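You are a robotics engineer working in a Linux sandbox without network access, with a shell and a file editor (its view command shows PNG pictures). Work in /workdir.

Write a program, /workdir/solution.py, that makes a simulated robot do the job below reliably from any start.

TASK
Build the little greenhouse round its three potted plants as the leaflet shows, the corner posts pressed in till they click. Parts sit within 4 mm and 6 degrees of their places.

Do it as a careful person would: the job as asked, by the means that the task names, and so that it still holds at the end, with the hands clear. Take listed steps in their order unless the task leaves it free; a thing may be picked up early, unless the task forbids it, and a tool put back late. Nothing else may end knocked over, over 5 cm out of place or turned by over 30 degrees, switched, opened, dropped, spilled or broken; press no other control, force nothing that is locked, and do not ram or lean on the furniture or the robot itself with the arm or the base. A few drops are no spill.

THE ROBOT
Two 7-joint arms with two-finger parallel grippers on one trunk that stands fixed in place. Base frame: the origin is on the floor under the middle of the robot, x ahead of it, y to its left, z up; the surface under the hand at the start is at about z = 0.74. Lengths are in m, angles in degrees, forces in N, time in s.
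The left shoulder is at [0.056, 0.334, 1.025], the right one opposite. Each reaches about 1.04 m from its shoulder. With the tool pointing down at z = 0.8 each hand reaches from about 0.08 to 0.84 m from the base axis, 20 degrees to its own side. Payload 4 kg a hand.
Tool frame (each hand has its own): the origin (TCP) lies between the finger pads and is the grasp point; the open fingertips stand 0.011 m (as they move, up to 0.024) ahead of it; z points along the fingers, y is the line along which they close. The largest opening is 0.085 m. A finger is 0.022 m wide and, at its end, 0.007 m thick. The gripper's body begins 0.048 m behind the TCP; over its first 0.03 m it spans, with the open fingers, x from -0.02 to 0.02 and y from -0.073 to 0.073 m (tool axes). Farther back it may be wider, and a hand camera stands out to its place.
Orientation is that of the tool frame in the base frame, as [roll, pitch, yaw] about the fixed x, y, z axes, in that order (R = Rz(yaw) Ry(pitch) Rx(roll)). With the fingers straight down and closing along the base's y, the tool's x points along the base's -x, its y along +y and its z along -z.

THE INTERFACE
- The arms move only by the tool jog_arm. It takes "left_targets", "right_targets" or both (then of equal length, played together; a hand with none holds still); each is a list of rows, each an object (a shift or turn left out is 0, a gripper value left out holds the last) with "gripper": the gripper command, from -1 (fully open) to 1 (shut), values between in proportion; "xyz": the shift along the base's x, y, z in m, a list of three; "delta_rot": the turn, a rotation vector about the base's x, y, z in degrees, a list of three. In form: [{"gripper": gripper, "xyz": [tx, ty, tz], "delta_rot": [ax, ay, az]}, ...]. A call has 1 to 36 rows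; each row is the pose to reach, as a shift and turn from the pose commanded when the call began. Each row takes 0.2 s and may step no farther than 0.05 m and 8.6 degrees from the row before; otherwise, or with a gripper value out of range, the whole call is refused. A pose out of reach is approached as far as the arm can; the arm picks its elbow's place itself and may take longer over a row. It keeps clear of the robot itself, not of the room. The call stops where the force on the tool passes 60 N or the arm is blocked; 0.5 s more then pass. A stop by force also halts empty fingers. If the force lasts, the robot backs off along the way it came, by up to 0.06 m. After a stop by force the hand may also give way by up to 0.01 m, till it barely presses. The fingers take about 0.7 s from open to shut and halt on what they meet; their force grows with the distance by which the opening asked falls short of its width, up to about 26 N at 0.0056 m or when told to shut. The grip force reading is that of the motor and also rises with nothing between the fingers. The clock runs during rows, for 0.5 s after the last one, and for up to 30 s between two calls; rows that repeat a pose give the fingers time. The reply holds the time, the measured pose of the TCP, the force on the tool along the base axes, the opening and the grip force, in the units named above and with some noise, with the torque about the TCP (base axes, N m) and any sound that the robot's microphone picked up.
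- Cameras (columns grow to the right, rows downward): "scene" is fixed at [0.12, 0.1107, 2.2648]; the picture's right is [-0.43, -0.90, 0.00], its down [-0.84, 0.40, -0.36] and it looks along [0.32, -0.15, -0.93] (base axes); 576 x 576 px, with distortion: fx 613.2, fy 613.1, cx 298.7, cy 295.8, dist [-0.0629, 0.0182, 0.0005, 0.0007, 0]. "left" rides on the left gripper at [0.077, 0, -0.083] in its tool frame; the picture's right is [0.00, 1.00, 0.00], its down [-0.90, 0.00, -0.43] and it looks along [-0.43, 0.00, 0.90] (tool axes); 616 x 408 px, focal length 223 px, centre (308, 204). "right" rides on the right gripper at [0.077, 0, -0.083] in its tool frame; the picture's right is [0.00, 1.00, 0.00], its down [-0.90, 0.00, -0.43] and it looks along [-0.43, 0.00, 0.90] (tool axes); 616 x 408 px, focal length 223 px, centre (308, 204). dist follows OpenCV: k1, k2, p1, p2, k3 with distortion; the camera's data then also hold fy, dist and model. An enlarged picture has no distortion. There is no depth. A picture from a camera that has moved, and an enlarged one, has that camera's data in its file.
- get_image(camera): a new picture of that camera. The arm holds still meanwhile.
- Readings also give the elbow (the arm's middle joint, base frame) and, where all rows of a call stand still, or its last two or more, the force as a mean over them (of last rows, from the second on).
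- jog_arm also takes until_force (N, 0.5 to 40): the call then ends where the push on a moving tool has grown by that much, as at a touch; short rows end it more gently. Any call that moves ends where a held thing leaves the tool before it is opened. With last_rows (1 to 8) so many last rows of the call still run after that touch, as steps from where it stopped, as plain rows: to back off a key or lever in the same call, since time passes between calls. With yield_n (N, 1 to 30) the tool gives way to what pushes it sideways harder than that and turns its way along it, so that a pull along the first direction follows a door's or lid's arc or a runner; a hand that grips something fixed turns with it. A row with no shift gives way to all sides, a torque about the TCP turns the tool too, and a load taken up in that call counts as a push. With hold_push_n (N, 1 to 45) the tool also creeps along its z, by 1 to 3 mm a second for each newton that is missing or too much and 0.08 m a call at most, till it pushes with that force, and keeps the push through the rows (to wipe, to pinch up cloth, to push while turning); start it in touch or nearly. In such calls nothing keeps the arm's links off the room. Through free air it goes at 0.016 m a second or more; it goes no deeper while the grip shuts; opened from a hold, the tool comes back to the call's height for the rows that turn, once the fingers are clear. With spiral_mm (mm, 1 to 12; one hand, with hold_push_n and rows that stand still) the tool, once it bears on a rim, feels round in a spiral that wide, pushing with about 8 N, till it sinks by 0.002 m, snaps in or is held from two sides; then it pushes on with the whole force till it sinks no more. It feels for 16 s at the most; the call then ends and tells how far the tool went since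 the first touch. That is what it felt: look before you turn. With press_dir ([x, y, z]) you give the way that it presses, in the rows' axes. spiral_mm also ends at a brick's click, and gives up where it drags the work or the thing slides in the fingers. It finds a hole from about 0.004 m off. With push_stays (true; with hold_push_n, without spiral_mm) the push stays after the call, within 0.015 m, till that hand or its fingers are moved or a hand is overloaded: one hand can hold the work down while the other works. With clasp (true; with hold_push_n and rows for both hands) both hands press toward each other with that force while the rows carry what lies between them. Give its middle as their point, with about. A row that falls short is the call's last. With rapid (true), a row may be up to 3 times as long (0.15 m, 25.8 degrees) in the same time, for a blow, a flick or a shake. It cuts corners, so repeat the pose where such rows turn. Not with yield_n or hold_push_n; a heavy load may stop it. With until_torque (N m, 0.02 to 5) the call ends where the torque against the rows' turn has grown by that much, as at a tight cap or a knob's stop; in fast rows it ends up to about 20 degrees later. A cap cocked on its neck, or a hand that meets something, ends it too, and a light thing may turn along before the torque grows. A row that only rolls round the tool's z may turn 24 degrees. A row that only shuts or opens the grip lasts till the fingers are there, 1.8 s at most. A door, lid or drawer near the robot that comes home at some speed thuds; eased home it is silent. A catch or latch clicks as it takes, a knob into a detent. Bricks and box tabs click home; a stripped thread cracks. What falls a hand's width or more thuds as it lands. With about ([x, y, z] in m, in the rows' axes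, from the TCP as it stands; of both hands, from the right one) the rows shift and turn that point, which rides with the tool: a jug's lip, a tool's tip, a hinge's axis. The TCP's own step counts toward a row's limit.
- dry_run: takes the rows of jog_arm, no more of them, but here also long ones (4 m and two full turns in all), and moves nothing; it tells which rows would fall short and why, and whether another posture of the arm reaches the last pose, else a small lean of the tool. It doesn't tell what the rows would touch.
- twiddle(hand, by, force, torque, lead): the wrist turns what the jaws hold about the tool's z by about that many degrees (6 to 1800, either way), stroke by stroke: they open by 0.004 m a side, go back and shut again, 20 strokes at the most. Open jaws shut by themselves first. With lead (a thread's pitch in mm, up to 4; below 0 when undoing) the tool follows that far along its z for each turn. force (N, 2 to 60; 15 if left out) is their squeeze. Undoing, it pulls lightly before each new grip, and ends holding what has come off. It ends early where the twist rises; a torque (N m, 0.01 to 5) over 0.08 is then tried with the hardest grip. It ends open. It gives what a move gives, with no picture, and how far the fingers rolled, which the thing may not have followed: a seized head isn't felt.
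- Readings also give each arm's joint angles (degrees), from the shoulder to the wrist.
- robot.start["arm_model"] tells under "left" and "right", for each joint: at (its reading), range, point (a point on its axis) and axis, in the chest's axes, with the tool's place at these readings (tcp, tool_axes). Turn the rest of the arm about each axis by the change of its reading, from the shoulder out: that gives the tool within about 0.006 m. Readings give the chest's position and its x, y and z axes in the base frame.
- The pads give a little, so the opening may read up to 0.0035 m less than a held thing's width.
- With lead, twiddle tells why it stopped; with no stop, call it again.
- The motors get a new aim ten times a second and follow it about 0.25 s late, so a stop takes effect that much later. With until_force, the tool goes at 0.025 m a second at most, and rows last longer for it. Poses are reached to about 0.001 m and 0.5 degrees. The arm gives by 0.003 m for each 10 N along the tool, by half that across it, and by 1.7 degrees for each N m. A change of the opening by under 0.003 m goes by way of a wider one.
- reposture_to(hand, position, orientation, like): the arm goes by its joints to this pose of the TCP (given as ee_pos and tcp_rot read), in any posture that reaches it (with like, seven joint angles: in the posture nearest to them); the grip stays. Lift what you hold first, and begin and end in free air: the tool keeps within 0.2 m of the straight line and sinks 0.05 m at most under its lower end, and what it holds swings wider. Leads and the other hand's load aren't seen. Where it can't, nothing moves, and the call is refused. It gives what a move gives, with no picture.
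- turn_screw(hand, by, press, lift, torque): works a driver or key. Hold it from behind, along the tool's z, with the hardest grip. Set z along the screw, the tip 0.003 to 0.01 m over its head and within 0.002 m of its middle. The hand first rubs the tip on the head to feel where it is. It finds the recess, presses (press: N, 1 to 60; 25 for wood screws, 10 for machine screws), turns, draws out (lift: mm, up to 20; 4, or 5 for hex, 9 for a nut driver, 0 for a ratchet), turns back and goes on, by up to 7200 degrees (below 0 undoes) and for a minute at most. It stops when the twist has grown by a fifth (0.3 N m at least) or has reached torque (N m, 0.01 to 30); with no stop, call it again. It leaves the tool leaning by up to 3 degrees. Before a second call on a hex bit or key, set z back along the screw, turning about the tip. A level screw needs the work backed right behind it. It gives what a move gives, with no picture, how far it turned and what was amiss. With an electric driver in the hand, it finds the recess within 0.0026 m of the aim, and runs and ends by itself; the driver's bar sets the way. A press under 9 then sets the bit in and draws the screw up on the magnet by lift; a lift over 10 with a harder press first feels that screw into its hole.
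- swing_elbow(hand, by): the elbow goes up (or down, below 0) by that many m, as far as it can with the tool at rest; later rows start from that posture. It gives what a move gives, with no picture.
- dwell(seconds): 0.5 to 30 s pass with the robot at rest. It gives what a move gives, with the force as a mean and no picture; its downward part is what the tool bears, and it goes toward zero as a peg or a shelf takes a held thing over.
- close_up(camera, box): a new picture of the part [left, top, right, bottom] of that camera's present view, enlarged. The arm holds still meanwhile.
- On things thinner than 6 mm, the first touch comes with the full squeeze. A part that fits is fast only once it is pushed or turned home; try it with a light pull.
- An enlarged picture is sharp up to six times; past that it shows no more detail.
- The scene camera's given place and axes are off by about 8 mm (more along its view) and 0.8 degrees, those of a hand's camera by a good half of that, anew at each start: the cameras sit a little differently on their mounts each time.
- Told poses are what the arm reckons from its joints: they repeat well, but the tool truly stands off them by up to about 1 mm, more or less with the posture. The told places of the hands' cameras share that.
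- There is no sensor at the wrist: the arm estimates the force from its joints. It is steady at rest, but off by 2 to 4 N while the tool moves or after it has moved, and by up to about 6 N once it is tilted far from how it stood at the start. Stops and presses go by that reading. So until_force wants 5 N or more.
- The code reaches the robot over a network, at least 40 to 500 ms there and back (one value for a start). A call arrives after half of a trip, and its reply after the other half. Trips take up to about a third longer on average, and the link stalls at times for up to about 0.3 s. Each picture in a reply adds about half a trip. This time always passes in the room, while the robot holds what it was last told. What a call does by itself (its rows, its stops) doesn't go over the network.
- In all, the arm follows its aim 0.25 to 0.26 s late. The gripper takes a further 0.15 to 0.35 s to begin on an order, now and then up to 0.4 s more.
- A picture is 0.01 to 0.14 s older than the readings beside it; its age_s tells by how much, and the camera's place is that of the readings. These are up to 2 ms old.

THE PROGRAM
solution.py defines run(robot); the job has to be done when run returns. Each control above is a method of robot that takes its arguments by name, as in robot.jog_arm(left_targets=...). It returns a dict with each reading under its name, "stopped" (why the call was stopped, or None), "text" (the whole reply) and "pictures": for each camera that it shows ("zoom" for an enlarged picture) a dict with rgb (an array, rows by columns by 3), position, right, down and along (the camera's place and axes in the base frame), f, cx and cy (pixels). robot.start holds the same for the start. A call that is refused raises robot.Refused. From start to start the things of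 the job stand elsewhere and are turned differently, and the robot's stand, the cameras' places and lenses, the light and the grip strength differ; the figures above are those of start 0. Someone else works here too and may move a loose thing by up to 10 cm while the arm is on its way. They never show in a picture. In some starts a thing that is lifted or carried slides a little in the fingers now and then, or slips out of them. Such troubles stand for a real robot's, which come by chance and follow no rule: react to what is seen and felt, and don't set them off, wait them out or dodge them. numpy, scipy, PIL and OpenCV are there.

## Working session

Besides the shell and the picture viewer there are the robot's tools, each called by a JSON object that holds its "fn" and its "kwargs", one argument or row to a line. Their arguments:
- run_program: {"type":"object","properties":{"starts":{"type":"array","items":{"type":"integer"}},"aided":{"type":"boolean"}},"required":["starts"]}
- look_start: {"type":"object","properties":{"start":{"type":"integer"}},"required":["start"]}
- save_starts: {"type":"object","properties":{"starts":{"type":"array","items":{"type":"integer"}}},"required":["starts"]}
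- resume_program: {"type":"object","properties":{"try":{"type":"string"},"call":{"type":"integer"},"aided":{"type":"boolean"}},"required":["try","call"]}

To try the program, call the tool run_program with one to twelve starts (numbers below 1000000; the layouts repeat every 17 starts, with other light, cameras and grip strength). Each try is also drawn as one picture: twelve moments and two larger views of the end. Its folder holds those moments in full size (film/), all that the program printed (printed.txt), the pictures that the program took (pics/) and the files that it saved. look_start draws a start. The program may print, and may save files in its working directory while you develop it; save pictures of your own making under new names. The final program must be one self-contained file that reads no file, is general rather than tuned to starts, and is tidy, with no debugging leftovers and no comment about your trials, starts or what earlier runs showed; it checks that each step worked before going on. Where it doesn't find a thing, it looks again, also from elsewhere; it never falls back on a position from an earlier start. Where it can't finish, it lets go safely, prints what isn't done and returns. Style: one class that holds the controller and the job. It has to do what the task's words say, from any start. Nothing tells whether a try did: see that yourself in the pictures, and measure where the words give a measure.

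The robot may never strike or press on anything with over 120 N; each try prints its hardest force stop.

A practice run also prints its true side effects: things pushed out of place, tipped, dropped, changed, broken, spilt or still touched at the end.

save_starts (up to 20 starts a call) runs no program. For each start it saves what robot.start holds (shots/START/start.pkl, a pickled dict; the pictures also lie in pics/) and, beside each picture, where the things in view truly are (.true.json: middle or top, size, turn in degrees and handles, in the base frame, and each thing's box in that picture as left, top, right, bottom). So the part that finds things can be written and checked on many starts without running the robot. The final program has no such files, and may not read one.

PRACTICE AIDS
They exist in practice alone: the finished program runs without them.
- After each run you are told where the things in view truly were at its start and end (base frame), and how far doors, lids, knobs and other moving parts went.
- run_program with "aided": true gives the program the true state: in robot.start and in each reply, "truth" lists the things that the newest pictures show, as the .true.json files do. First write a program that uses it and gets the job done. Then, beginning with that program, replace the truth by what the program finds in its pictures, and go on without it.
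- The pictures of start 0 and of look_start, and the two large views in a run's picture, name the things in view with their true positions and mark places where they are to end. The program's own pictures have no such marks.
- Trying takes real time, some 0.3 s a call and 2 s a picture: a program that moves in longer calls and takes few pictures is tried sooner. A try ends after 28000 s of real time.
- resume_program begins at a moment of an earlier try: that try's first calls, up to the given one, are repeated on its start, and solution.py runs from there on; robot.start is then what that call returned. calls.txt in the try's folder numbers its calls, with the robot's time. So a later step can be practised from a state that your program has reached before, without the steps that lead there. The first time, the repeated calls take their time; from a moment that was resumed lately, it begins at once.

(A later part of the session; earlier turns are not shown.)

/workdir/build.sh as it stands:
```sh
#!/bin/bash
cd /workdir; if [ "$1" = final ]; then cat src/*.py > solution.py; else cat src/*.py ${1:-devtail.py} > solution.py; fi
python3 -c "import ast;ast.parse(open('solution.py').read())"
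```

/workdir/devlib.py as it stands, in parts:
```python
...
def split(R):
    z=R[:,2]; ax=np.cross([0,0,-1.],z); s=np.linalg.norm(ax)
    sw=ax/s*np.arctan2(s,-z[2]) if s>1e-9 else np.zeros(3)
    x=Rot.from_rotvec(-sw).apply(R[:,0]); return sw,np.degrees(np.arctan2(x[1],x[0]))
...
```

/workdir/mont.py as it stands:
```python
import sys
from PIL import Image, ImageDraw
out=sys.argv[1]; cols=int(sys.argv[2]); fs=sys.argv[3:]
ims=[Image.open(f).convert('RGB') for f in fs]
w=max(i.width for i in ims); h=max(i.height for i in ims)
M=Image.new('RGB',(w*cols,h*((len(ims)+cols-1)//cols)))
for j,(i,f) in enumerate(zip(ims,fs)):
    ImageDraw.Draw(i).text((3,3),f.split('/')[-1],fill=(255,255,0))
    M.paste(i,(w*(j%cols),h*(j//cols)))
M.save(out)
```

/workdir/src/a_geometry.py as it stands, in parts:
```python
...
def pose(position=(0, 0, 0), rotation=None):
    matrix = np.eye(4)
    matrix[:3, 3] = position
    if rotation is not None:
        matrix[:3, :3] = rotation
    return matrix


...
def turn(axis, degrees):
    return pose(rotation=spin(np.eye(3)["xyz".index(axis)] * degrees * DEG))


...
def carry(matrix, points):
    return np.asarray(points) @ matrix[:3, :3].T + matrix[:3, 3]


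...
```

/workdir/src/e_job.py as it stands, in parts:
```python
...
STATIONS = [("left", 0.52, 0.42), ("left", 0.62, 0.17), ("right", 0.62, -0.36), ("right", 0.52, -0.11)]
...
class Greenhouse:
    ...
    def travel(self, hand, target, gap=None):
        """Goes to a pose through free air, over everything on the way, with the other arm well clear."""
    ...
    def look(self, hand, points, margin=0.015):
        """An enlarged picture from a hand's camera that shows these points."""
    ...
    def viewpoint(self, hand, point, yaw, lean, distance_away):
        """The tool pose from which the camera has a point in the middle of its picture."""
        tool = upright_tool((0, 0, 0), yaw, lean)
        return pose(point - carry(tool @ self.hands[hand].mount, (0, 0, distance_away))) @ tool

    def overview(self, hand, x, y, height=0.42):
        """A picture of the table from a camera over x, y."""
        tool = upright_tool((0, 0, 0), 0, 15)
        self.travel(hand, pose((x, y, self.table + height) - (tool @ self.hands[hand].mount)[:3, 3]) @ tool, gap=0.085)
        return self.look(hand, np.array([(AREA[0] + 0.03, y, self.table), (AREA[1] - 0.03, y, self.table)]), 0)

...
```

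```bash
cd /workdir && python3 - <<'E'
import json,pickle
t=json.load(open('shots/4/pics/000_scene.true.json')) if False else None
import glob
print(glob.glob('shots/4/*'),glob.glob('shots/4/pics/*'))
f=glob.glob('shots/4/pics/*scene*.true.json')[0]
print(open(f).read()[:2500])
E
ls runs/005_start4 runs/005_start4/pics | head -60
```

```text
['shots/4/start.pkl', 'shots/4/pics'] ['shots/4/pics/000_scene.png', 'shots/4/pics/000_left.json', 'shots/4/pics/000_left.png', 'shots/4/pics/000_scene.json', 'shots/4/pics/000_scene.true.json', 'shots/4/pics/000_right.true.json', 'shots/4/pics/000_right.png', 'shots/4/pics/000_left.true.json', 'shots/4/pics/000_right.json']
{"time_s": 0.0, "things": [{"name": "potted ruby houseleek", "centre": [0.443, -0.279, 0.782], "size": [0.046, 0.046, 0.066], "yaw": 128.0, "tilt": 0, "foot_top_z": [0.749, 0.815], "box": [385, 330, 409, 351]}, {"name": "potted white ghost plant", "centre": [0.474, 0.0, 0.774], "size": [0.046, 0.046, 0.067], "yaw": 48.0, "tilt": 0, "foot_top_z": [0.74, 0.807], "box": [254, 294, 276, 317]}, {"name": "potted golden sedum", "centre": [0.474, -0.094, 0.774], "size": [0.046, 0.046, 0.068], "yaw": 6.0, "tilt": 0, "foot_top_z": [0.74, 0.808], "box": [299, 302, 319, 324]}, {"name": "long wall pane", "centre": [0.629, 0.28, 0.795], "size": [0.189, 0.003, 0.093], "yaw": -90.0, "tilt": 1, "foot_top_z": [0.749, 0.842], "box": [95, 197, 194, 225]}, {"name": "long wall pane", "centre": [0.679, 0.28, 0.795], "size": [0.189, 0.003, 0.093], "yaw": -90.0, "tilt": 1, "foot_top_z": [0.749, 0.842], "box": [101, 173, 200, 204]}, {"name": "short wall pane", "centre": [0.579, 0.35, 0.795], "size": [0.099, 0.003, 0.093], "yaw": -90.0, "tilt": 1, "foot_top_z": [0.749, 0.842], "box": [78, 218, 139, 238]}, {"name": "short wall pane", "centre":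 [0.579, 0.21, 0.795], "size": [0.099, 0.003, 0.093], "yaw": -90.0, "tilt": 1, "foot_top_z": [0.749, 0.842], "box": [144, 228, 201, 248]}, {"name": "roof frame", "centre": [0.672, -0.366, 0.771], "size": [0.218, 0.128, 0.044], "yaw": 85.0, "tilt": 0, "foot_top_z": [0.749, 0.793], "box": [400, 204, 504, 286]}, {"name": "roof pane", "centre": [0.515, 0.28, 0.766], "size": [0.203, 0.054, 0.018], "yaw": -90.0, "tilt": 0, "foot_top_z": [0.757, 0.775], "box": [92, 250, 189, 287]}, {"name": "roof pane", "centre": [0.56, -0.305, 0.766], "size": [0.203, 0.054, 0.018], "yaw": -90.0, "tilt": 0, "foot_top_z": [0.757, 0.775], "box": [418, 285, 463, 305]}, {"name": "ridge cap", "centre": [0.452, 0.28, 0.765], "size": [0.2, 0.024, 0.029], "yaw": -90.0, "tilt": 0, "foot_top_z": [0.751, 0.78], "box": [87, 282, 180, 309]}, {"name": "corner post", "centre": [0.733, 0.37, 0.809], "size": [0.018, 0.018, 0.116], "yaw": -90.0, "tilt": 0, "foot_top_z": [0.751, 0.867], "box": [102, 142, 126, 170]}, {"name": "corner post", "centre": [0.733, 0.31, 0.809], "size": [0.018, 0.018, 0.116], "yaw": -90.0, "tilt": 0, "foot_top_z": [0.751, 0.867], "box": [130, 146, 153, 174]}, {"name": "corner post", "centre": [0.733, 0.25, 0.809], "size": [0.018, 0.018, 0.116], "yaw": -90.0, "tilt": 0, "foot_top_z": [0.751, 0.867], "box": [158, 151, 179, 178]}, {"name": "corner post", "centre": 
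runs/005_start4:
calls.txt
cap_end.png
cap_grip.png
cap_held.png
cap_peg.png
cap_side.png
film
film.png
frame_end.png
frame_held.png
frame_side.png
frame_under.png
frame_under2.png
pics
pics.pkl
post_foot.png
post_grip.png
post_held.png
post_held_all.png
post_over.png
post_side.png
pot_held.png
pot_side.png
printed.txt
solution.py

runs/005_start4/pics:
000_left.json
000_left.png
000_right.json
000_right.png
000_scene.json
000_scene.png
010_zoom.json
010_zoom.png
014_zoom.json
014_zoom.png
015_zoom.json
015_zoom.png
018_zoom.json
018_zoom.png
019_zoom.json
019_zoom.png
024_zoom.json
024_zoom.png
039_scene.json
039_scene.png
046_zoom.json
046_zoom.png
050_zoom.json
050_zoom.png
053_zoom.json
053_zoom.png
054_zoom.json
054_zoom.png
056_zoom.json
056_zoom.png
071_zoom.json
071_zoom.png
```

```bash
cd /workdir && python3 - <<'E'
import json,glob
for s in range(17):
    t=json.load(open(f'shots/{s}/pics/000_scene.true.json'))
    print(s,[(x['name'],x['centre'],x['yaw']) for x in t['things'] if 'base' in x['name'] or 'leaflet' in x['name']], set(t.keys()))
print(set(x['name'] for x in t['things']))
E
sed -i '/roll = heading(turn/d' src/e_job.py
cat > devtail.py <<'E'


# ---- dev
import pickle,time
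class Rec:
    def __init__(s,robot): s._r=robot; s.start=robot.start; s.Refused=robot.Refused; s.log=[]; s.t0=time.time()
    def __getattr__(s,name):
        def call(**kw):
            try: r=getattr(s._r,name)(**kw)
            except s.Refused as e: s.log.append((name,kw,str(e))); print('  REFUSED',name,e); raise
            s.log.append((name,kw,{**r,'pictures':{k:{a:b for a,b in p.items() if a!='rgb'} for k,p in r['pictures'].items()}}))
            x=[l for l in r['text'].split('\n') if not l.startswith(('left_','right_','chest','time_s')) and 'joints allow' not in l] if name!='close_up' else []
            if x or name=='reposture_to': print(f'  #{len(s.log)} t={r.get("time_s")}',name,x)
            return r
        return call
    def save(s): pickle.dump((s.start,s.log),open('log.pkl','wb')); print('real time',round(time.time()-s.t0),'wall',time.time())
def run(robot):
    robot=Rec(robot)
    try:
        g=Greenhouse(robot)
        for h,x,y in STATIONS: g.overview(h,x,y)
        g.look('right',np.array([[0.88,0.15,0.8],[1.05,-0.15,1.0]]))
        tr=[t for n,k,r in robot.log if isinstance(r,dict) for t in (r.get('truth') or []) if 'base' in t['name']]
        B=np.array(tr[-1]['centre'])+(0,0,.011)
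        P=carry(pose(B)@turn('z',tr[-1]['yaw']),g.shapes['base'].corners)
        for h,s in(('right',1),('left',-1)):
            for yaw,lean in((s*90,35),(0,25),(0,0),(-s*50,15)):
                g.travel(h,g.viewpoint(h,B,yaw,lean,0.25)); g.look(h,P,.02)
    finally: robot.save()
E
./build.sh
```

```text
0 [] {'things', 'time_s'}
1 [] {'things', 'time_s'}
2 [] {'things', 'time_s'}
3 [] {'things', 'time_s'}
4 [] {'things', 'time_s'}
5 [] {'things', 'time_s'}
6 [] {'things', 'time_s'}
7 [] {'things', 'time_s'}
8 [] {'things', 'time_s'}
9 [] {'things', 'time_s'}
10 [] {'things', 'time_s'}
11 [] {'things', 'time_s'}
12 [('slate base', [0.675, -0.015, 0.756], -90.0)] {'things', 'time_s'}
13 [] {'things', 'time_s'}
14 [] {'things', 'time_s'}
15 [] {'things', 'time_s'}
16 [] {'things', 'time_s'}
{'potted golden sedum', 'roof frame', 'roof pane', 'potted white ghost plant', 'corner post', 'potted ruby houseleek', 'ridge cap', 'short wall pane', 'greenhouse roof board', 'long wall pane'}
```

{"fn": "run_program", "kwargs": {
  "starts": [0,1,2,3,5,6,7,8,9,10,11,12],
  "aided": true
}}

```text
start 0: the program crashed; ended at 17 s after 11 calls; force stops 0; side effects: none; picture: runs/006_start0/film.png
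truly, at the start (base frame, m): potted ruby houseleek middle [0.561, -0.459, 0.773], turned -71.0 degrees; potted white ghost plant middle [0.486, -0.224, 0.783], turned -126.0 degrees; potted golden sedum middle [0.528, -0.099, 0.774], turned -64.0 degrees; long wall pane middle [0.673, 0.286, 0.795], turned -90.0 degrees; long wall pane middle [0.723, 0.286, 0.795], turned -90.0 degrees; short wall pane middle [0.622, 0.356, 0.795], turned -90.0 degrees; short wall pane middle [0.623, 0.216, 0.795], turned -90.0 degrees; roof frame middle [0.779, -0.366, 0.771], turned -38.0 degrees; roof pane middle [0.552, 0.322, 0.766], turned -85.0 degrees; roof pane middle [0.61, -0.305, 0.766], turned -90.0 degrees; ridge cap middle [0.49, 0.053, 0.754], turned -88.0 degrees; corner post middle [0.777, 0.376, 0.809], turned -90.0 degrees; corner post middle [0.777, 0.316, 0.809], turned -90.0 degrees; corner post middle [0.777, 0.256, 0.809], turned -90.0 degrees; corner post middle [0.777, 0.196, 0.809], turned -90.0 degrees; greenhouse roof board middle [0.645, -0.305, 0.748], turned -90.0 degrees
truly, at the end (base frame, m): potted ruby houseleek middle [0.561, -0.459, 0.773], turned -71.0 degrees; potted white ghost plant middle [0.486, -0.224, 0.783], turned -126.0 degrees; potted golden sedum middle [0.528, -0.099, 0.774], turned -64.0 degrees; long wall pane middle [0.673, 0.286, 0.795], turned -90.0 degrees; long wall pane middle [0.723, 0.286, 0.795], turned -90.0 degrees; short wall pane middle [0.622, 0.356, 0.795], turned -90.0 degrees; short wall pane middle [0.623, 0.216, 0.795], turned -90.0 degrees; roof frame middle [0.779, -0.366, 0.771], turned -38.0 degrees; roof pane middle [0.552, 0.322, 0.766], turned -85.0 degrees; roof pane middle [0.61, -0.305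, 0.766], turned -90.0 degrees; ridge cap middle [0.49, 0.053, 0.754], turned -88.0 degrees; corner post middle [0.777, 0.376, 0.809], turned -90.0 degrees; corner post middle [0.777, 0.316, 0.809], turned -90.0 degrees; corner post middle [0.777, 0.256, 0.809], turned -90.0 degrees; corner post middle [0.777, 0.196, 0.809], turned -90.0 degrees; greenhouse pane board middle [0.639, 0.286, 0.755], turned -90.0 degrees
real time 25 wall 1798032408.932843
Traceback (most recent call last):
  File "solution.py", line 785, in run
    B=np.array(tr[-1]['centre'])+(0,0,.011)
               ~~^^^^
IndexError: list index out of range

start 1: the program crashed; ended at 17 s after 11 calls; force stops 0; side effects: none; picture: runs/006_start1/film.png
truly, at the start (base frame, m): potted ruby houseleek middle [0.475, -0.277, 0.782], turned -129.0 degrees; potted white ghost plant middle [0.46, -0.128, 0.762], turned -142.0 degrees; potted golden sedum middle [0.53, -0.454, 0.774], turned -144.0 degrees; long wall pane middle [0.629, 0.28, 0.795], turned -90.0 degrees; long wall pane middle [0.679, 0.28, 0.795], turned -90.0 degrees; short wall pane middle [0.579, 0.35, 0.795], turned -90.0 degrees; short wall pane middle [0.579, 0.21, 0.795], turned -90.0 degrees; roof frame middle [0.694, -0.282, 0.771], turned 93.0 degrees; roof pane middle [0.515, 0.28, 0.766], turned -90.0 degrees; roof pane middle [0.448, -0.466, 0.756], turned 87.0 degrees; ridge cap middle [0.452, 0.28, 0.765], turned -90.0 degrees; corner post middle [0.733, 0.37, 0.809], turned -90.0 degrees; corner post middle [0.733, 0.31, 0.809], turned -90.0 degrees; corner post middle [0.733, 0.25, 0.809], turned -90.0 degrees; corner post middle [0.733, 0.19, 0.809], turned -90.0 degrees; greenhouse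 pane board middle [0.595, 0.28, 0.755], turned -90.0 degrees
truly, at the end (base frame, m): potted ruby houseleek middle [0.475, -0.277, 0.782], turned -129.0 degrees; potted white ghost plant middle [0.46, -0.128, 0.762], turned -142.0 degrees; potted golden sedum middle [0.53, -0.454, 0.774], turned -144.0 degrees; long wall pane middle [0.629, 0.28, 0.795], turned -90.0 degrees; long wall pane middle [0.679, 0.28, 0.795], turned -90.0 degrees; short wall pane middle [0.579, 0.35, 0.795], turned -90.0 degrees; short wall pane middle [0.579, 0.21, 0.795], turned -90.0 degrees; roof frame middle [0.694, -0.282, 0.771], turned 93.0 degrees; roof pane middle [0.515, 0.28, 0.766], turned -90.0 degrees; roof pane middle [0.448, -0.466, 0.756], turned 87.0 degrees; ridge cap middle [0.452, 0.28, 0.765], turned -90.0 degrees; corner post middle [0.733, 0.37, 0.809], turned -90.0 degrees; corner post middle [0.733, 0.31, 0.809], turned -90.0 degrees; corner post middle [0.733, 0.25, 0.809], turned -90.0 degrees; corner post middle [0.733, 0.19, 0.809], turned -90.0 degrees; greenhouse pane board middle [0.595, 0.28, 0.755], turned -90.0 degrees
real time 25 wall 1798032408.3708088
Traceback (most recent call last):
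  File "solution.py", line 785, in run
    B=np.array(tr[-1]['centre'])+(0,0,.011)
               ~~^^^^
IndexError: list index out of range

start 2: the program ran to its end; ended at 64 s after 29 calls; force stops 0; side effects: none; picture: runs/006_start2/film.png
truly, at the start (base frame, m): potted ruby houseleek middle [0.362, -0.147, 0.773], turned 16.0 degrees; potted white ghost plant middle [0.446, -0.096, 0.774], turned 68.0 degrees; potted golden sedum middle [0.382, -0.3, 0.783], turned 3.0 degrees; long wall pane middle [0.576, 0.294, 0.795], turned -93.0 degrees; long wall pane middle [0.626, 0.292, 0.795], turned -93.0 degrees; short wall pane middle [0.53, 0.367, 0.795], turned -93.0 degrees; short wall pane middle [0.523, 0.227, 0.795], turned -93.0 degrees; roof frame middle [0.686, -0.388, 0.77], turned -79.0 degrees; roof pane middle [0.45, 0.337, 0.764], turned 86.0 degrees; roof pane middle [0.51, -0.305, 0.766], turned -90.0 degrees; ridge cap middle [0.349, 0.127, 0.754], turned -90.0 degrees; corner post middle [0.685, 0.379, 0.809], turned -93.0 degrees; corner post middle [0.682, 0.319, 0.809], turned -93.0 degrees; corner post middle [0.679, 0.259, 0.809], turned -93.0 degrees; corner post middle [0.676, 0.199, 0.809], turned -93.0 degrees; greenhouse pane board middle [0.543, 0.296, 0.755], turned -93.0 degrees
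truly, at the end (base frame, m): potted ruby houseleek middle [0.362, -0.147, 0.773], turned 16.0 degrees; potted white ghost plant middle [0.446, -0.096, 0.774], turned 68.0 degrees; potted golden sedum middle [0.382, -0.3, 0.783], turned 3.0 degrees; long wall pane middle [0.576, 0.294, 0.795], turned -93.0 degrees; long wall pane middle [0.626, 0.292, 0.795], turned -93.0 degrees; short wall pane middle [0.53, 0.367, 0.795], turned -93.0 degrees; short wall pane middle [0.523, 0.227, 0.795], turned -93.0 degrees; roof frame middle [0.686, -0.388, 0.77], turned -79.0 degrees; roof pane middle [0.45, 0.337, 0.764], turned 86.0 degrees; roof pane middle [0.51, -0.305, 0.766], turned -90.0 degrees; ridge cap middle [0.349, 0.127, 0.754], turned -90.0 degrees; corner post middle [0.685, 0.379, 0.809], turned -93.0 degrees; corner post middle [0.682, 0.319, 0.809], turned -93.0 degrees; corner post middle [0.679, 0.259, 0.809], turned -93.0 degrees; corner post middle [0.676, 0.199, 0.809], turned -93.0 degrees; slate base middle [0.575, -0.015, 0.756], turned -90.0 degrees
real time 85 wall 1798032473.1879356

start 3: the program crashed; ended at 35 s after 17 calls; force stops 0; side effects: none; picture: runs/006_start3/film.png
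truly, at the start (base frame, m): potted ruby houseleek middle [0.525, -0.358, 0.773], turned -78.0 degrees; potted white ghost plant middle [0.48, 0.029, 0.774], turned -93.0 degrees; potted golden sedum middle [0.443, -0.183, 0.783], turned 104.0 degrees; long wall pane middle [0.629, 0.38, 0.795], turned -90.0 degrees; long wall pane middle [0.679, 0.38, 0.795], turned -90.0 degrees; short wall pane middle [0.579, 0.45, 0.795], turned -90.0 degrees; short wall pane middle [0.579, 0.31, 0.795], turned -90.0 degrees; roof frame middle [0.734, -0.276, 0.771], turned 169.0 degrees; roof pane middle [0.515, 0.38, 0.766], turned -90.0 degrees; roof pane middle [0.56, -0.205, 0.766], turned -90.0 degrees; ridge cap middle [0.451, 0.312, 0.765], turned -98.0 degrees; corner post middle [0.733, 0.47, 0.809], turned -90.0 degrees; corner post middle [0.733, 0.41, 0.809], turned -90.0 degrees; corner post middle [0.733, 0.35, 0.809], turned -90.0 degrees; corner post middle [0.733, 0.29, 0.809], turned -90.0 degrees; greenhouse pane board middle [0.595, 0.38, 0.755], turned -90.0 degrees
truly, at the end (base frame, m): potted ruby houseleek middle [0.525, -0.358, 0.773], turned -78.0 degrees; potted white ghost plant middle [0.48, 0.029, 0.774], turned -93.0 degrees; potted golden sedum middle [0.443, -0.183, 0.783], turned 104.0 degrees; long wall pane middle [0.629, 0.38, 0.795], turned -90.0 degrees; long wall pane middle [0.679, 0.38, 0.795], turned -90.0 degrees; short wall pane middle [0.579, 0.45, 0.795], turned -90.0 degrees; short wall pane middle [0.579, 0.31, 0.795], turned -90.0 degrees; roof frame middle [0.734, -0.276, 0.771], turned 169.0 degrees; roof pane middle [0.515, 0.38, 0.766], turned -90.0 degrees; roof pane middle [0.56, -0.205, 0.766], turned -90.0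 degrees; ridge cap middle [0.451, 0.312, 0.765], turned -98.0 degrees; corner post middle [0.733, 0.47, 0.809], turned -90.0 degrees; corner post middle [0.733, 0.41, 0.809], turned -90.0 degrees; corner post middle [0.733, 0.35, 0.809], turned -90.0 degrees; corner post middle [0.733, 0.29, 0.809], turned -90.0 degrees; slate base middle [0.625, 0.085, 0.756], turned -90.0 degrees
  REFUSED reposture_to it found no way there; nothing moved
real time 47 wall 1798032430.5640957
Traceback (most recent call last):
  File "solution.py", line 789, in run
    g.travel(h,g.viewpoint(h,B,yaw,lean,0.25)); g.look(h,P,.02)
    ~~~~~~~~^^^^^^^^^^^^^^^^^^^^^^^^^^^^^^^^^^
  File "solution.py", line 676, in travel
    raise Setback(f"the {hand} arm was stopped on its way")
<run_path>.Setback: the right arm was stopped on its way

start 5: the program ran to its end; ended at 52 s after 29 calls; force stops 0; side effects: none; picture: runs/006_start5/film.png
truly, at the start (base frame, m): potted ruby houseleek middle [0.395, -0.315, 0.782], turned 17.0 degrees; potted white ghost plant middle [0.707, 0.084, 0.774], turned -55.0 degrees; potted golden sedum middle [0.416, 0.095, 0.774], turned -33.0 degrees; long wall pane middle [0.579, 0.38, 0.795], turned -90.0 degrees; long wall pane middle [0.629, 0.38, 0.795], turned -90.0 degrees; short wall pane middle [0.529, 0.45, 0.795], turned -90.0 degrees; short wall pane middle [0.529, 0.31, 0.795], turned -90.0 degrees; roof frame middle [0.635, -0.205, 0.771], turned -90.0 degrees; roof pane middle [0.465, 0.38, 0.766], turned -90.0 degrees; roof pane middle [0.514, -0.348, 0.759], turned 97.0 degrees; ridge cap middle [0.402, 0.38, 0.765], turned -90.0 degrees; corner post middle [0.683, 0.47, 0.809], turned -90.0 degrees;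 corner post middle [0.683, 0.41, 0.809], turned -90.0 degrees; corner post middle [0.683, 0.35, 0.809], turned -90.0 degrees; corner post middle [0.683, 0.29, 0.809], turned -90.0 degrees; greenhouse roof board middle [0.545, -0.205, 0.748], turned -90.0 degrees
truly, at the end (base frame, m): potted ruby houseleek middle [0.395, -0.315, 0.782], turned 17.0 degrees; potted white ghost plant middle [0.707, 0.084, 0.774], turned -55.0 degrees; potted golden sedum middle [0.416, 0.095, 0.774], turned -33.0 degrees; long wall pane middle [0.579, 0.38, 0.795], turned -90.0 degrees; long wall pane middle [0.629, 0.38, 0.795], turned -90.0 degrees; short wall pane middle [0.529, 0.45, 0.795], turned -90.0 degrees; short wall pane middle [0.529, 0.31, 0.795], turned -90.0 degrees; roof frame middle [0.635, -0.205, 0.771], turned -90.0 degrees; roof pane middle [0.465, 0.38, 0.766], turned -90.0 degrees; roof pane middle [0.514, -0.348, 0.759], turned 97.0 degrees; ridge cap middle [0.402, 0.38, 0.765], turned -90.0 degrees; corner post middle [0.683, 0.47, 0.809], turned -90.0 degrees; corner post middle [0.683, 0.41, 0.809], turned -90.0 degrees; corner post middle [0.683, 0.35, 0.809], turned -90.0 degrees; corner post middle [0.683, 0.29, 0.809], turned -90.0 degrees; slate base middle [0.575, 0.085, 0.756], turned -90.0 degrees
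real time 73 wall 1798032418.0778902

start 6: the program crashed; ended at 29 s after 17 calls; force stops 0; side effects: none; picture: runs/006_start6/film.png
truly, at the start (base frame, m): potted ruby houseleek middle [0.445, -0.296, 0.782], turned -118.0 degrees; potted white ghost plant middle [0.457, 0.005, 0.774], turned 49.0 degrees; potted golden sedum middle [0.473, 0.135, 0.774], turned -119.0 degrees; long wall pane middle [0.628, 0.389, 0.795], turned -92.0 degrees; long wall pane middle [0.678, 0.387, 0.795], turned -92.0 degrees; short wall pane middle [0.58, 0.461, 0.795], turned -92.0 degrees; short wall pane middle [0.575, 0.321, 0.795], turned -92.0 degrees; roof frame middle [0.734, -0.283, 0.771], turned 159.0 degrees; roof pane middle [0.514, 0.393, 0.766], turned -92.0 degrees; roof pane middle [0.56, -0.205, 0.766], turned -90.0 degrees; ridge cap middle [0.451, 0.395, 0.765], turned -92.0 degrees; corner post middle [0.735, 0.475, 0.809], turned -92.0 degrees; corner post middle [0.733, 0.415, 0.809], turned -92.0 degrees; corner post middle [0.73, 0.355, 0.809], turned -92.0 degrees; corner post middle [0.728, 0.295, 0.809], turned -92.0 degrees; greenhouse roof board middle [0.595, -0.205, 0.748], turned -90.0 degrees
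truly, at the end (base frame, m): potted ruby houseleek middle [0.445, -0.296, 0.782], turned -118.0 degrees; potted white ghost plant middle [0.457, 0.005, 0.774], turned 49.0 degrees; potted golden sedum middle [0.473, 0.135, 0.774], turned -119.0 degrees; long wall pane middle [0.628, 0.389, 0.795], turned -92.0 degrees; long wall pane middle [0.678, 0.387, 0.795], turned -92.0 degrees; short wall pane middle [0.58, 0.461, 0.795], turned -92.0 degrees; short wall pane middle [0.575, 0.321, 0.795], turned -92.0 degrees; roof frame middle [0.734, -0.283, 0.771], turned 159.0 degrees; roof pane middle [0.514, 0.393, 0.766], turned -92.0 degrees; roof pane middle [0.56, -0.205, 0.766], turned -90.0 degrees; ridge cap middle [0.451, 0.395, 0.765], turned -92.0 degrees; corner post middle [0.735, 0.475, 0.809], turned -92.0 degrees; corner post middle [0.733, 0.415, 0.809], turned -92.0 degrees; corner post middle [0.73, 0.355, 0.809], turned -92.0 degrees; corner post middle [0.728, 0.295, 0.809], turned -92.0 degrees; slate base middle [0.625, 0.085, 0.756], turned -90.0 degrees
  REFUSED reposture_to it found no way there; nothing moved
real time 45 wall 1798032350.8372703
Traceback (most recent call last):
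  File "solution.py", line 789, in run
    g.travel(h,g.viewpoint(h,B,yaw,lean,0.25)); g.look(h,P,.02)
    ~~~~~~~~^^^^^^^^^^^^^^^^^^^^^^^^^^^^^^^^^^
  File "solution.py", line 676, in travel
    raise Setback(f"the {hand} arm was stopped on its way")
<run_path>.Setback: the right arm was stopped on its way

start 7: the program ran to its end; ended at 54 s after 29 calls; force stops 0; side effects: none; picture: runs/006_start7/film.png
truly, at the start (base frame, m): potted ruby houseleek middle [0.434, -0.336, 0.782], turned -23.0 degrees; potted white ghost plant middle [0.694, -0.202, 0.783], turned 91.0 degrees; potted golden sedum middle [0.462, -0.086, 0.774], turned 149.0 degrees; long wall pane middle [0.629, 0.28, 0.795], turned -90.0 degrees; long wall pane middle [0.679, 0.28, 0.795], turned -90.0 degrees; short wall pane middle [0.579, 0.35, 0.795], turned -90.0 degrees; short wall pane middle [0.579, 0.21, 0.795], turned -90.0 degrees; roof frame middle [0.744, -0.375, 0.771], turned 176.0 degrees; roof pane middle [0.515, 0.28, 0.766], turned -90.0 degrees; roof pane middle [0.567, -0.254, 0.765], turned 94.0 degrees; ridge cap middle [0.452, 0.28, 0.765], turned -90.0 degrees; corner post middle [0.733, 0.37, 0.809], turned -90.0 degrees; corner post middle [0.733, 0.31, 0.809], turned -90.0 degrees; corner post middle [0.733, 0.25, 0.809], turned -90.0 degrees; corner post middle [0.733, 0.19, 0.809], turned -90.0 degrees; greenhouse pane board middle [0.595, 0.28, 0.755], turned -90.0 degrees
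truly, at the end (base frame, m): potted ruby houseleek middle [0.434, -0.336, 0.782], turned -23.0 degrees; potted white ghost plant middle [0.694, -0.202, 0.783], turned 91.0 degrees; potted golden sedum middle [0.462, -0.086, 0.774], turned 149.0 degrees; long wall pane middle [0.629, 0.28, 0.795], turned -90.0 degrees; long wall pane middle [0.679, 0.28, 0.795], turned -90.0 degrees; short wall pane middle [0.579, 0.35, 0.795], turned -90.0 degrees; short wall pane middle [0.579, 0.21, 0.795], turned -90.0 degrees; roof frame middle [0.744, -0.375, 0.771], turned 176.0 degrees; roof pane middle [0.515, 0.28, 0.766], turned -90.0 degrees; roof pane middle [0.567, -0.254, 0.765], turned 94.0 degrees; ridge cap middle [0.452, 0.28, 0.765], turned -90.0 degrees; corner post middle [0.733, 0.37, 0.809], turned -90.0 degrees; corner post middle [0.733, 0.31, 0.809], turned -90.0 degrees; corner post middle [0.733, 0.25, 0.809], turned -90.0 degrees; corner post middle [0.733, 0.19, 0.809], turned -90.0 degrees; slate base middle [0.625, -0.015, 0.756], turned -90.0 degrees
real time 76 wall 1798032421.2100704

start 8: the program crashed; ended at 18 s after 11 calls; force stops 0; side effects: none; picture: runs/006_start8/film.png
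truly, at the start (base frame, m): potted ruby houseleek middle [0.502, -0.345, 0.782], turned -66.0 degrees; potted white ghost plant middle [0.506, -0.027, 0.774], turned 95.0 degrees; potted golden sedum middle [0.526, -0.233, 0.783], turned -5.0 degrees; long wall pane middle [0.679, 0.28, 0.795], turned -90.0 degrees; long wall pane middle [0.729, 0.28, 0.795], turned -90.0 degrees; short wall pane middle [0.629, 0.35, 0.795], turned -90.0 degrees; short wall pane middle [0.629, 0.21, 0.795], turned -90.0 degrees; roof frame middle [0.735, -0.305, 0.771], turned -90.0 degrees; roof pane middle [0.545, 0.23, 0.765], turned 88.0 degrees; roof pane middle [0.61, -0.305, 0.766], turned -90.0 degrees; ridge cap middle [0.468, 0.259, 0.754], turned -95.0 degrees; corner post middle [0.783, 0.37, 0.809], turned -90.0 degrees; corner post middle [0.783, 0.31, 0.809], turned -90.0 degrees; corner post middle [0.783, 0.25, 0.809], turned -90.0 degrees; corner post middle [0.783, 0.19, 0.809], turned -90.0 degrees; greenhouse roof board middle [0.645, -0.305, 0.748], turned -90.0 degrees
truly, at the end (base frame, m): potted ruby houseleek middle [0.502, -0.345, 0.782], turned -66.0 degrees; potted white ghost plant middle [0.506, -0.027, 0.774], turned 95.0 degrees; potted golden sedum middle [0.526, -0.233, 0.783], turned -5.0 degrees; long wall pane middle [0.679, 0.28, 0.795], turned -90.0 degrees; long wall pane middle [0.729, 0.28, 0.795], turned -90.0 degrees; short wall pane middle [0.629, 0.35, 0.795], turned -90.0 degrees; short wall pane middle [0.629, 0.21, 0.795], turned -90.0 degrees; roof frame middle [0.735, -0.305, 0.771], turned -90.0 degrees; roof pane middle [0.545, 0.23, 0.765], turned 88.0 degrees; roof pane middle [0.61, -0.305, 0.766], turned -90.0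 degrees; ridge cap middle [0.468, 0.259, 0.754], turned -95.0 degrees; corner post middle [0.783, 0.37, 0.809], turned -90.0 degrees; corner post middle [0.783, 0.31, 0.809], turned -90.0 degrees; corner post middle [0.783, 0.25, 0.809], turned -90.0 degrees; corner post middle [0.783, 0.19, 0.809], turned -90.0 degrees; greenhouse pane board middle [0.645, 0.28, 0.755], turned -90.0 degrees
real time 27 wall 1798032375.165169
Traceback (most recent call last):
  File "solution.py", line 785, in run
    B=np.array(tr[-1]['centre'])+(0,0,.011)
               ~~^^^^
IndexError: list index out of range

start 9: the program crashed; ended at 23 s after 11 calls; force stops 0; side effects: none; picture: runs/006_start9/film.png
truly, at the start (base frame, m): potted ruby houseleek middle [0.478, -0.119, 0.773], turned -173.0 degrees; potted white ghost plant middle [0.471, -0.391, 0.783], turned 117.0 degrees; potted golden sedum middle [0.436, -0.301, 0.783], turned -2.0 degrees; long wall pane middle [0.627, 0.282, 0.795], turned -91.0 degrees; long wall pane middle [0.677, 0.281, 0.795], turned -91.0 degrees; short wall pane middle [0.579, 0.353, 0.795], turned -91.0 degrees; short wall pane middle [0.576, 0.213, 0.795], turned -91.0 degrees; roof frame middle [0.704, -0.314, 0.771], turned 94.0 degrees; roof pane middle [0.461, 0.044, 0.749], turned -72.0 degrees; roof pane middle [0.56, -0.305, 0.766], turned -90.0 degrees; ridge cap middle [0.516, 0.387, 0.759], turned 93.0 degrees; corner post middle [0.733, 0.37, 0.809], turned -91.0 degrees; corner post middle [0.732, 0.31, 0.809], turned -91.0 degrees; corner post middle [0.731, 0.25, 0.809], turned -91.0 degrees; corner post middle [0.729, 0.19, 0.809], turned -91.0 degrees; greenhouse pane board middle [0.593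, 0.283, 0.755], turned -91.0 degrees
truly, at the end (base frame, m): potted ruby houseleek middle [0.478, -0.119, 0.773], turned -173.0 degrees; potted white ghost plant middle [0.471, -0.391, 0.783], turned 117.0 degrees; potted golden sedum middle [0.436, -0.301, 0.783], turned -2.0 degrees; long wall pane middle [0.627, 0.282, 0.795], turned -91.0 degrees; long wall pane middle [0.677, 0.281, 0.795], turned -91.0 degrees; short wall pane middle [0.579, 0.353, 0.795], turned -91.0 degrees; short wall pane middle [0.576, 0.213, 0.795], turned -91.0 degrees; roof frame middle [0.704, -0.314, 0.771], turned 94.0 degrees; roof pane middle [0.461, 0.044, 0.749], turned -72.0 degrees; roof pane middle [0.56, -0.305, 0.766], turned -90.0 degrees; ridge cap middle [0.516, 0.387, 0.759], turned 93.0 degrees; corner post middle [0.733, 0.37, 0.809], turned -91.0 degrees; corner post middle [0.732, 0.31, 0.809], turned -91.0 degrees; corner post middle [0.731, 0.25, 0.809], turned -91.0 degrees; corner post middle [0.729, 0.19, 0.809], turned -91.0 degrees; greenhouse pane board middle [0.593, 0.283, 0.755], turned -91.0 degrees
  #1 t=7.9 reposture_to []
real time 33 wall 1798032377.0249257
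Traceback (most recent call last):
  File "solution.py", line 785, in run
    B=np.array(tr[-1]['centre'])+(0,0,.011)
               ~~^^^^
IndexError: list index out of range

start 10: the program crashed; ended at 32 s after 17 calls; force stops 0; side effects: none; picture: runs/006_start10/film.png
truly, at the start (base frame, m): potted ruby houseleek middle [0.485, -0.389, 0.762], turned 167.0 degrees; potted white ghost plant middle [0.759, -0.013, 0.774], turned -166.0 degrees; potted golden sedum middle [0.659, -0.141, 0.783], turned -75.0 degrees; long wall pane middle [0.629, 0.38, 0.795], turned -90.0 degrees; long wall pane middle [0.679, 0.38, 0.795], turned -90.0 degrees; short wall pane middle [0.579, 0.45, 0.795], turned -90.0 degrees; short wall pane middle [0.579, 0.31, 0.795], turned -90.0 degrees; roof frame middle [0.752, -0.281, 0.771], turned -162.0 degrees; roof pane middle [0.515, 0.38, 0.766], turned -90.0 degrees; roof pane middle [0.499, -0.19, 0.758], turned -88.0 degrees; ridge cap middle [0.422, 0.253, 0.751], turned -77.0 degrees; corner post middle [0.733, 0.47, 0.809], turned -90.0 degrees; corner post middle [0.733, 0.41, 0.809], turned -90.0 degrees; corner post middle [0.733, 0.35, 0.809], turned -90.0 degrees; corner post middle [0.733, 0.29, 0.809], turned -90.0 degrees; greenhouse pane board middle [0.595, 0.38, 0.755], turned -90.0 degrees
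truly, at the end (base frame, m): potted ruby houseleek middle [0.485, -0.389, 0.762], turned 167.0 degrees; potted white ghost plant middle [0.759, -0.013, 0.774], turned -166.0 degrees; potted golden sedum middle [0.659, -0.141, 0.783], turned -75.0 degrees; long wall pane middle [0.629, 0.38, 0.795], turned -90.0 degrees; long wall pane middle [0.679, 0.38, 0.795], turned -90.0 degrees; short wall pane middle [0.579, 0.45, 0.795], turned -90.0 degrees; short wall pane middle [0.579, 0.31, 0.795], turned -90.0 degrees; roof frame middle [0.752, -0.281, 0.771], turned -162.0 degrees; roof pane middle [0.515, 0.38, 0.766], turned -90.0 degrees; roof pane middle [0.499, -0.19, 0.758], turned -88.0 degrees; ridge cap middle [0.422, 0.253, 0.751], turned -77.0 degrees; corner post middle [0.733, 0.47, 0.809], turned -90.0 degrees; corner post middle [0.733, 0.41, 0.809], turned -90.0 degrees; corner post middle [0.733, 0.35, 0.809], turned -90.0 degrees; corner post middle [0.733, 0.29, 0.809], turned -90.0 degrees; slate base middle [0.625, 0.085, 0.756], turned -90.0 degrees
  REFUSED reposture_to it found no way there; nothing moved
real time 47 wall 1798032353.6145654
Traceback (most recent call last):
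  File "solution.py", line 789, in run
    g.travel(h,g.viewpoint(h,B,yaw,lean,0.25)); g.look(h,P,.02)
    ~~~~~~~~^^^^^^^^^^^^^^^^^^^^^^^^^^^^^^^^^^
  File "solution.py", line 676, in travel
    raise Setback(f"the {hand} arm was stopped on its way")
<run_path>.Setback: the right arm was stopped on its way

start 11: the program ran to its end; ended at 52 s after 29 calls; force stops 0; side effects: none; picture: runs/006_start11/film.png
truly, at the start (base frame, m): potted ruby houseleek middle [0.431, -0.379, 0.762], turned -4.0 degrees; potted white ghost plant middle [0.429, 0.024, 0.774], turned -146.0 degrees; potted golden sedum middle [0.385, -0.234, 0.783], turned 43.0 degrees; long wall pane middle [0.579, 0.38, 0.795], turned -90.0 degrees; long wall pane middle [0.629, 0.38, 0.795], turned -90.0 degrees; short wall pane middle [0.529, 0.45, 0.795], turned -90.0 degrees; short wall pane middle [0.529, 0.31, 0.795], turned -90.0 degrees; roof frame middle [0.626, -0.263, 0.771], turned 97.0 degrees; roof pane middle [0.465, 0.38, 0.766], turned -90.0 degrees; roof pane middle [0.51, -0.205, 0.766], turned -90.0 degrees; ridge cap middle [0.402, 0.38, 0.765], turned -90.0 degrees; corner post middle [0.683, 0.47, 0.809], turned -90.0 degrees; corner post middle [0.683, 0.41, 0.809], turned -90.0 degrees; corner post middle [0.683, 0.35, 0.809], turned -90.0 degrees; corner post middle [0.683, 0.29, 0.809], turned -90.0 degrees; greenhouse roof board middle [0.545, -0.205, 0.748], turned -90.0 degrees
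truly, at the end (base frame, m): potted ruby houseleek middle [0.431, -0.379, 0.762], turned -4.0 degrees; potted white ghost plant middle [0.429, 0.024, 0.774], turned -146.0 degrees; potted golden sedum middle [0.385, -0.234, 0.783], turned 43.0 degrees; long wall pane middle [0.579, 0.38, 0.795], turned -90.0 degrees; long wall pane middle [0.629, 0.38, 0.795], turned -90.0 degrees; short wall pane middle [0.529, 0.45, 0.795], turned -90.0 degrees; short wall pane middle [0.529, 0.31, 0.795], turned -90.0 degrees; roof frame middle [0.626, -0.263, 0.771], turned 97.0 degrees; roof pane middle [0.465, 0.38, 0.766], turned -90.0 degrees; roof pane middle [0.51, -0.205, 0.766], turned -90.0 degrees; ridge cap middle [0.402, 0.38, 0.765], turned -90.0 degrees; corner post middle [0.683, 0.47, 0.809], turned -90.0 degrees; corner post middle [0.683, 0.41, 0.809], turned -90.0 degrees; corner post middle [0.683, 0.35, 0.809], turned -90.0 degrees; corner post middle [0.683, 0.29, 0.809], turned -90.0 degrees; slate base middle [0.575, 0.085, 0.756], turned -90.0 degrees
real time 79 wall 1798032385.2847059

start 12: the program crashed; ended at 35 s after 17 calls; force stops 0; side effects: none; picture: runs/006_start12/film.png
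truly, at the start (base frame, m): potted ruby houseleek middle [0.46, -0.173, 0.773], turned 149.0 degrees; potted white ghost plant middle [0.52, -0.302, 0.783], turned 54.0 degrees; potted golden sedum middle [0.576, -0.489, 0.762], turned 173.0 degrees; long wall pane middle [0.679, 0.28, 0.795], turned -90.0 degrees; long wall pane middle [0.729, 0.28, 0.795], turned -90.0 degrees; short wall pane middle [0.629, 0.35, 0.795], turned -90.0 degrees; short wall pane middle [0.629, 0.21, 0.795], turned -90.0 degrees; roof frame middle [0.747, -0.362, 0.771], turned 98.0 degrees; roof pane middle [0.565, 0.28, 0.766], turned -90.0 degrees; roof pane middle [0.61, -0.305, 0.766], turned -90.0 degrees; ridge cap middle [0.464, 0.348, 0.754], turned -88.0 degrees; corner post middle [0.783, 0.37, 0.809], turned -90.0 degrees; corner post middle [0.783, 0.31, 0.809], turned -90.0 degrees; corner post middle [0.783, 0.25, 0.809], turned -90.0 degrees; corner post middle [0.783, 0.19, 0.809], turned -90.0 degrees; slate base middle [0.675, -0.015, 0.756], turned -90.0 degrees
truly, at the end (base frame, m): potted ruby houseleek middle [0.46, -0.173, 0.773], turned 149.0 degrees; potted white ghost plant middle [0.52, -0.302, 0.783], turned 54.0 degrees; potted golden sedum middle [0.576, -0.489, 0.762], turned 173.0 degrees; long wall pane middle [0.679, 0.28, 0.795], turned -90.0 degrees; long wall pane middle [0.729, 0.28, 0.795], turned -90.0 degrees; short wall pane middle [0.629, 0.35, 0.795], turned -90.0 degrees; short wall pane middle [0.629, 0.21, 0.795], turned -90.0 degrees; roof frame middle [0.747, -0.362, 0.771], turned 98.0 degrees; roof pane middle [0.565, 0.28, 0.766], turned -90.0 degrees; roof pane middle [0.61, -0.305, 0.766], turned -90.0 degrees; ridge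 cap middle [0.464, 0.348, 0.754], turned -88.0 degrees; corner post middle [0.783, 0.37, 0.809], turned -90.0 degrees; corner post middle [0.783, 0.31, 0.809], turned -90.0 degrees; corner post middle [0.783, 0.25, 0.809], turned -90.0 degrees; corner post middle [0.783, 0.19, 0.809], turned -90.0 degrees; slate base middle [0.675, -0.015, 0.756], turned -90.0 degrees
  REFUSED reposture_to it found no way there; nothing moved
real time 51 wall 1798032357.4614074
Traceback (most recent call last):
  File "solution.py", line 789, in run
    g.travel(h,g.viewpoint(h,B,yaw,lean,0.25)); g.look(h,P,.02)
    ~~~~~~~~^^^^^^^^^^^^^^^^^^^^^^^^^^^^^^^^^^
  File "solution.py", line 676, in travel
    raise Setback(f"the {hand} arm was stopped on its way")
<run_path>.Setback: the right arm was stopped on its way
```

```bash
ls /workdir/runs
```

```text
002_start4
003_start4
004_start4
005_start4
006_start0
006_start1
006_start10
006_start11
006_start12
006_start2
006_start3
006_start5
006_start6
006_start7
006_start8
006_start9
```

```bash
cd /workdir && ls runs/006_start10/pics && python3 mont.py v/ov.png 3 runs/006_start10/pics/*zoom.png runs/006_start0/pics/*zoom.png; cat runs/006_start10/calls.txt | cut -c1-200
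```

```text
000_left.json
000_left.png
000_right.json
000_right.png
000_scene.json
000_scene.png
004_zoom.json
004_zoom.png
006_zoom.json
006_zoom.png
010_zoom.json
010_zoom.png
012_zoom.json
012_zoom.png
013_zoom.json
013_zoom.png
017_zoom.json
017_zoom.png
020_zoom.json
020_zoom.png
1 5.1 s jog_arm
2 6.4 s jog_arm
3 6.7 s close_up
4 9.5 s jog_arm
5 9.8 s close_up
6 14.9 s jog_arm
7 16.2 s jog_arm
8 16.5 s close_up
9 18.7 s jog_arm
10 19.0 s close_up
11 19.3 s close_up
12 22.3 s jog_arm
13 26.5 s jog_arm
14 26.8 s close_up
15 31.1 s jog_arm
16 31.3 s close_up
```

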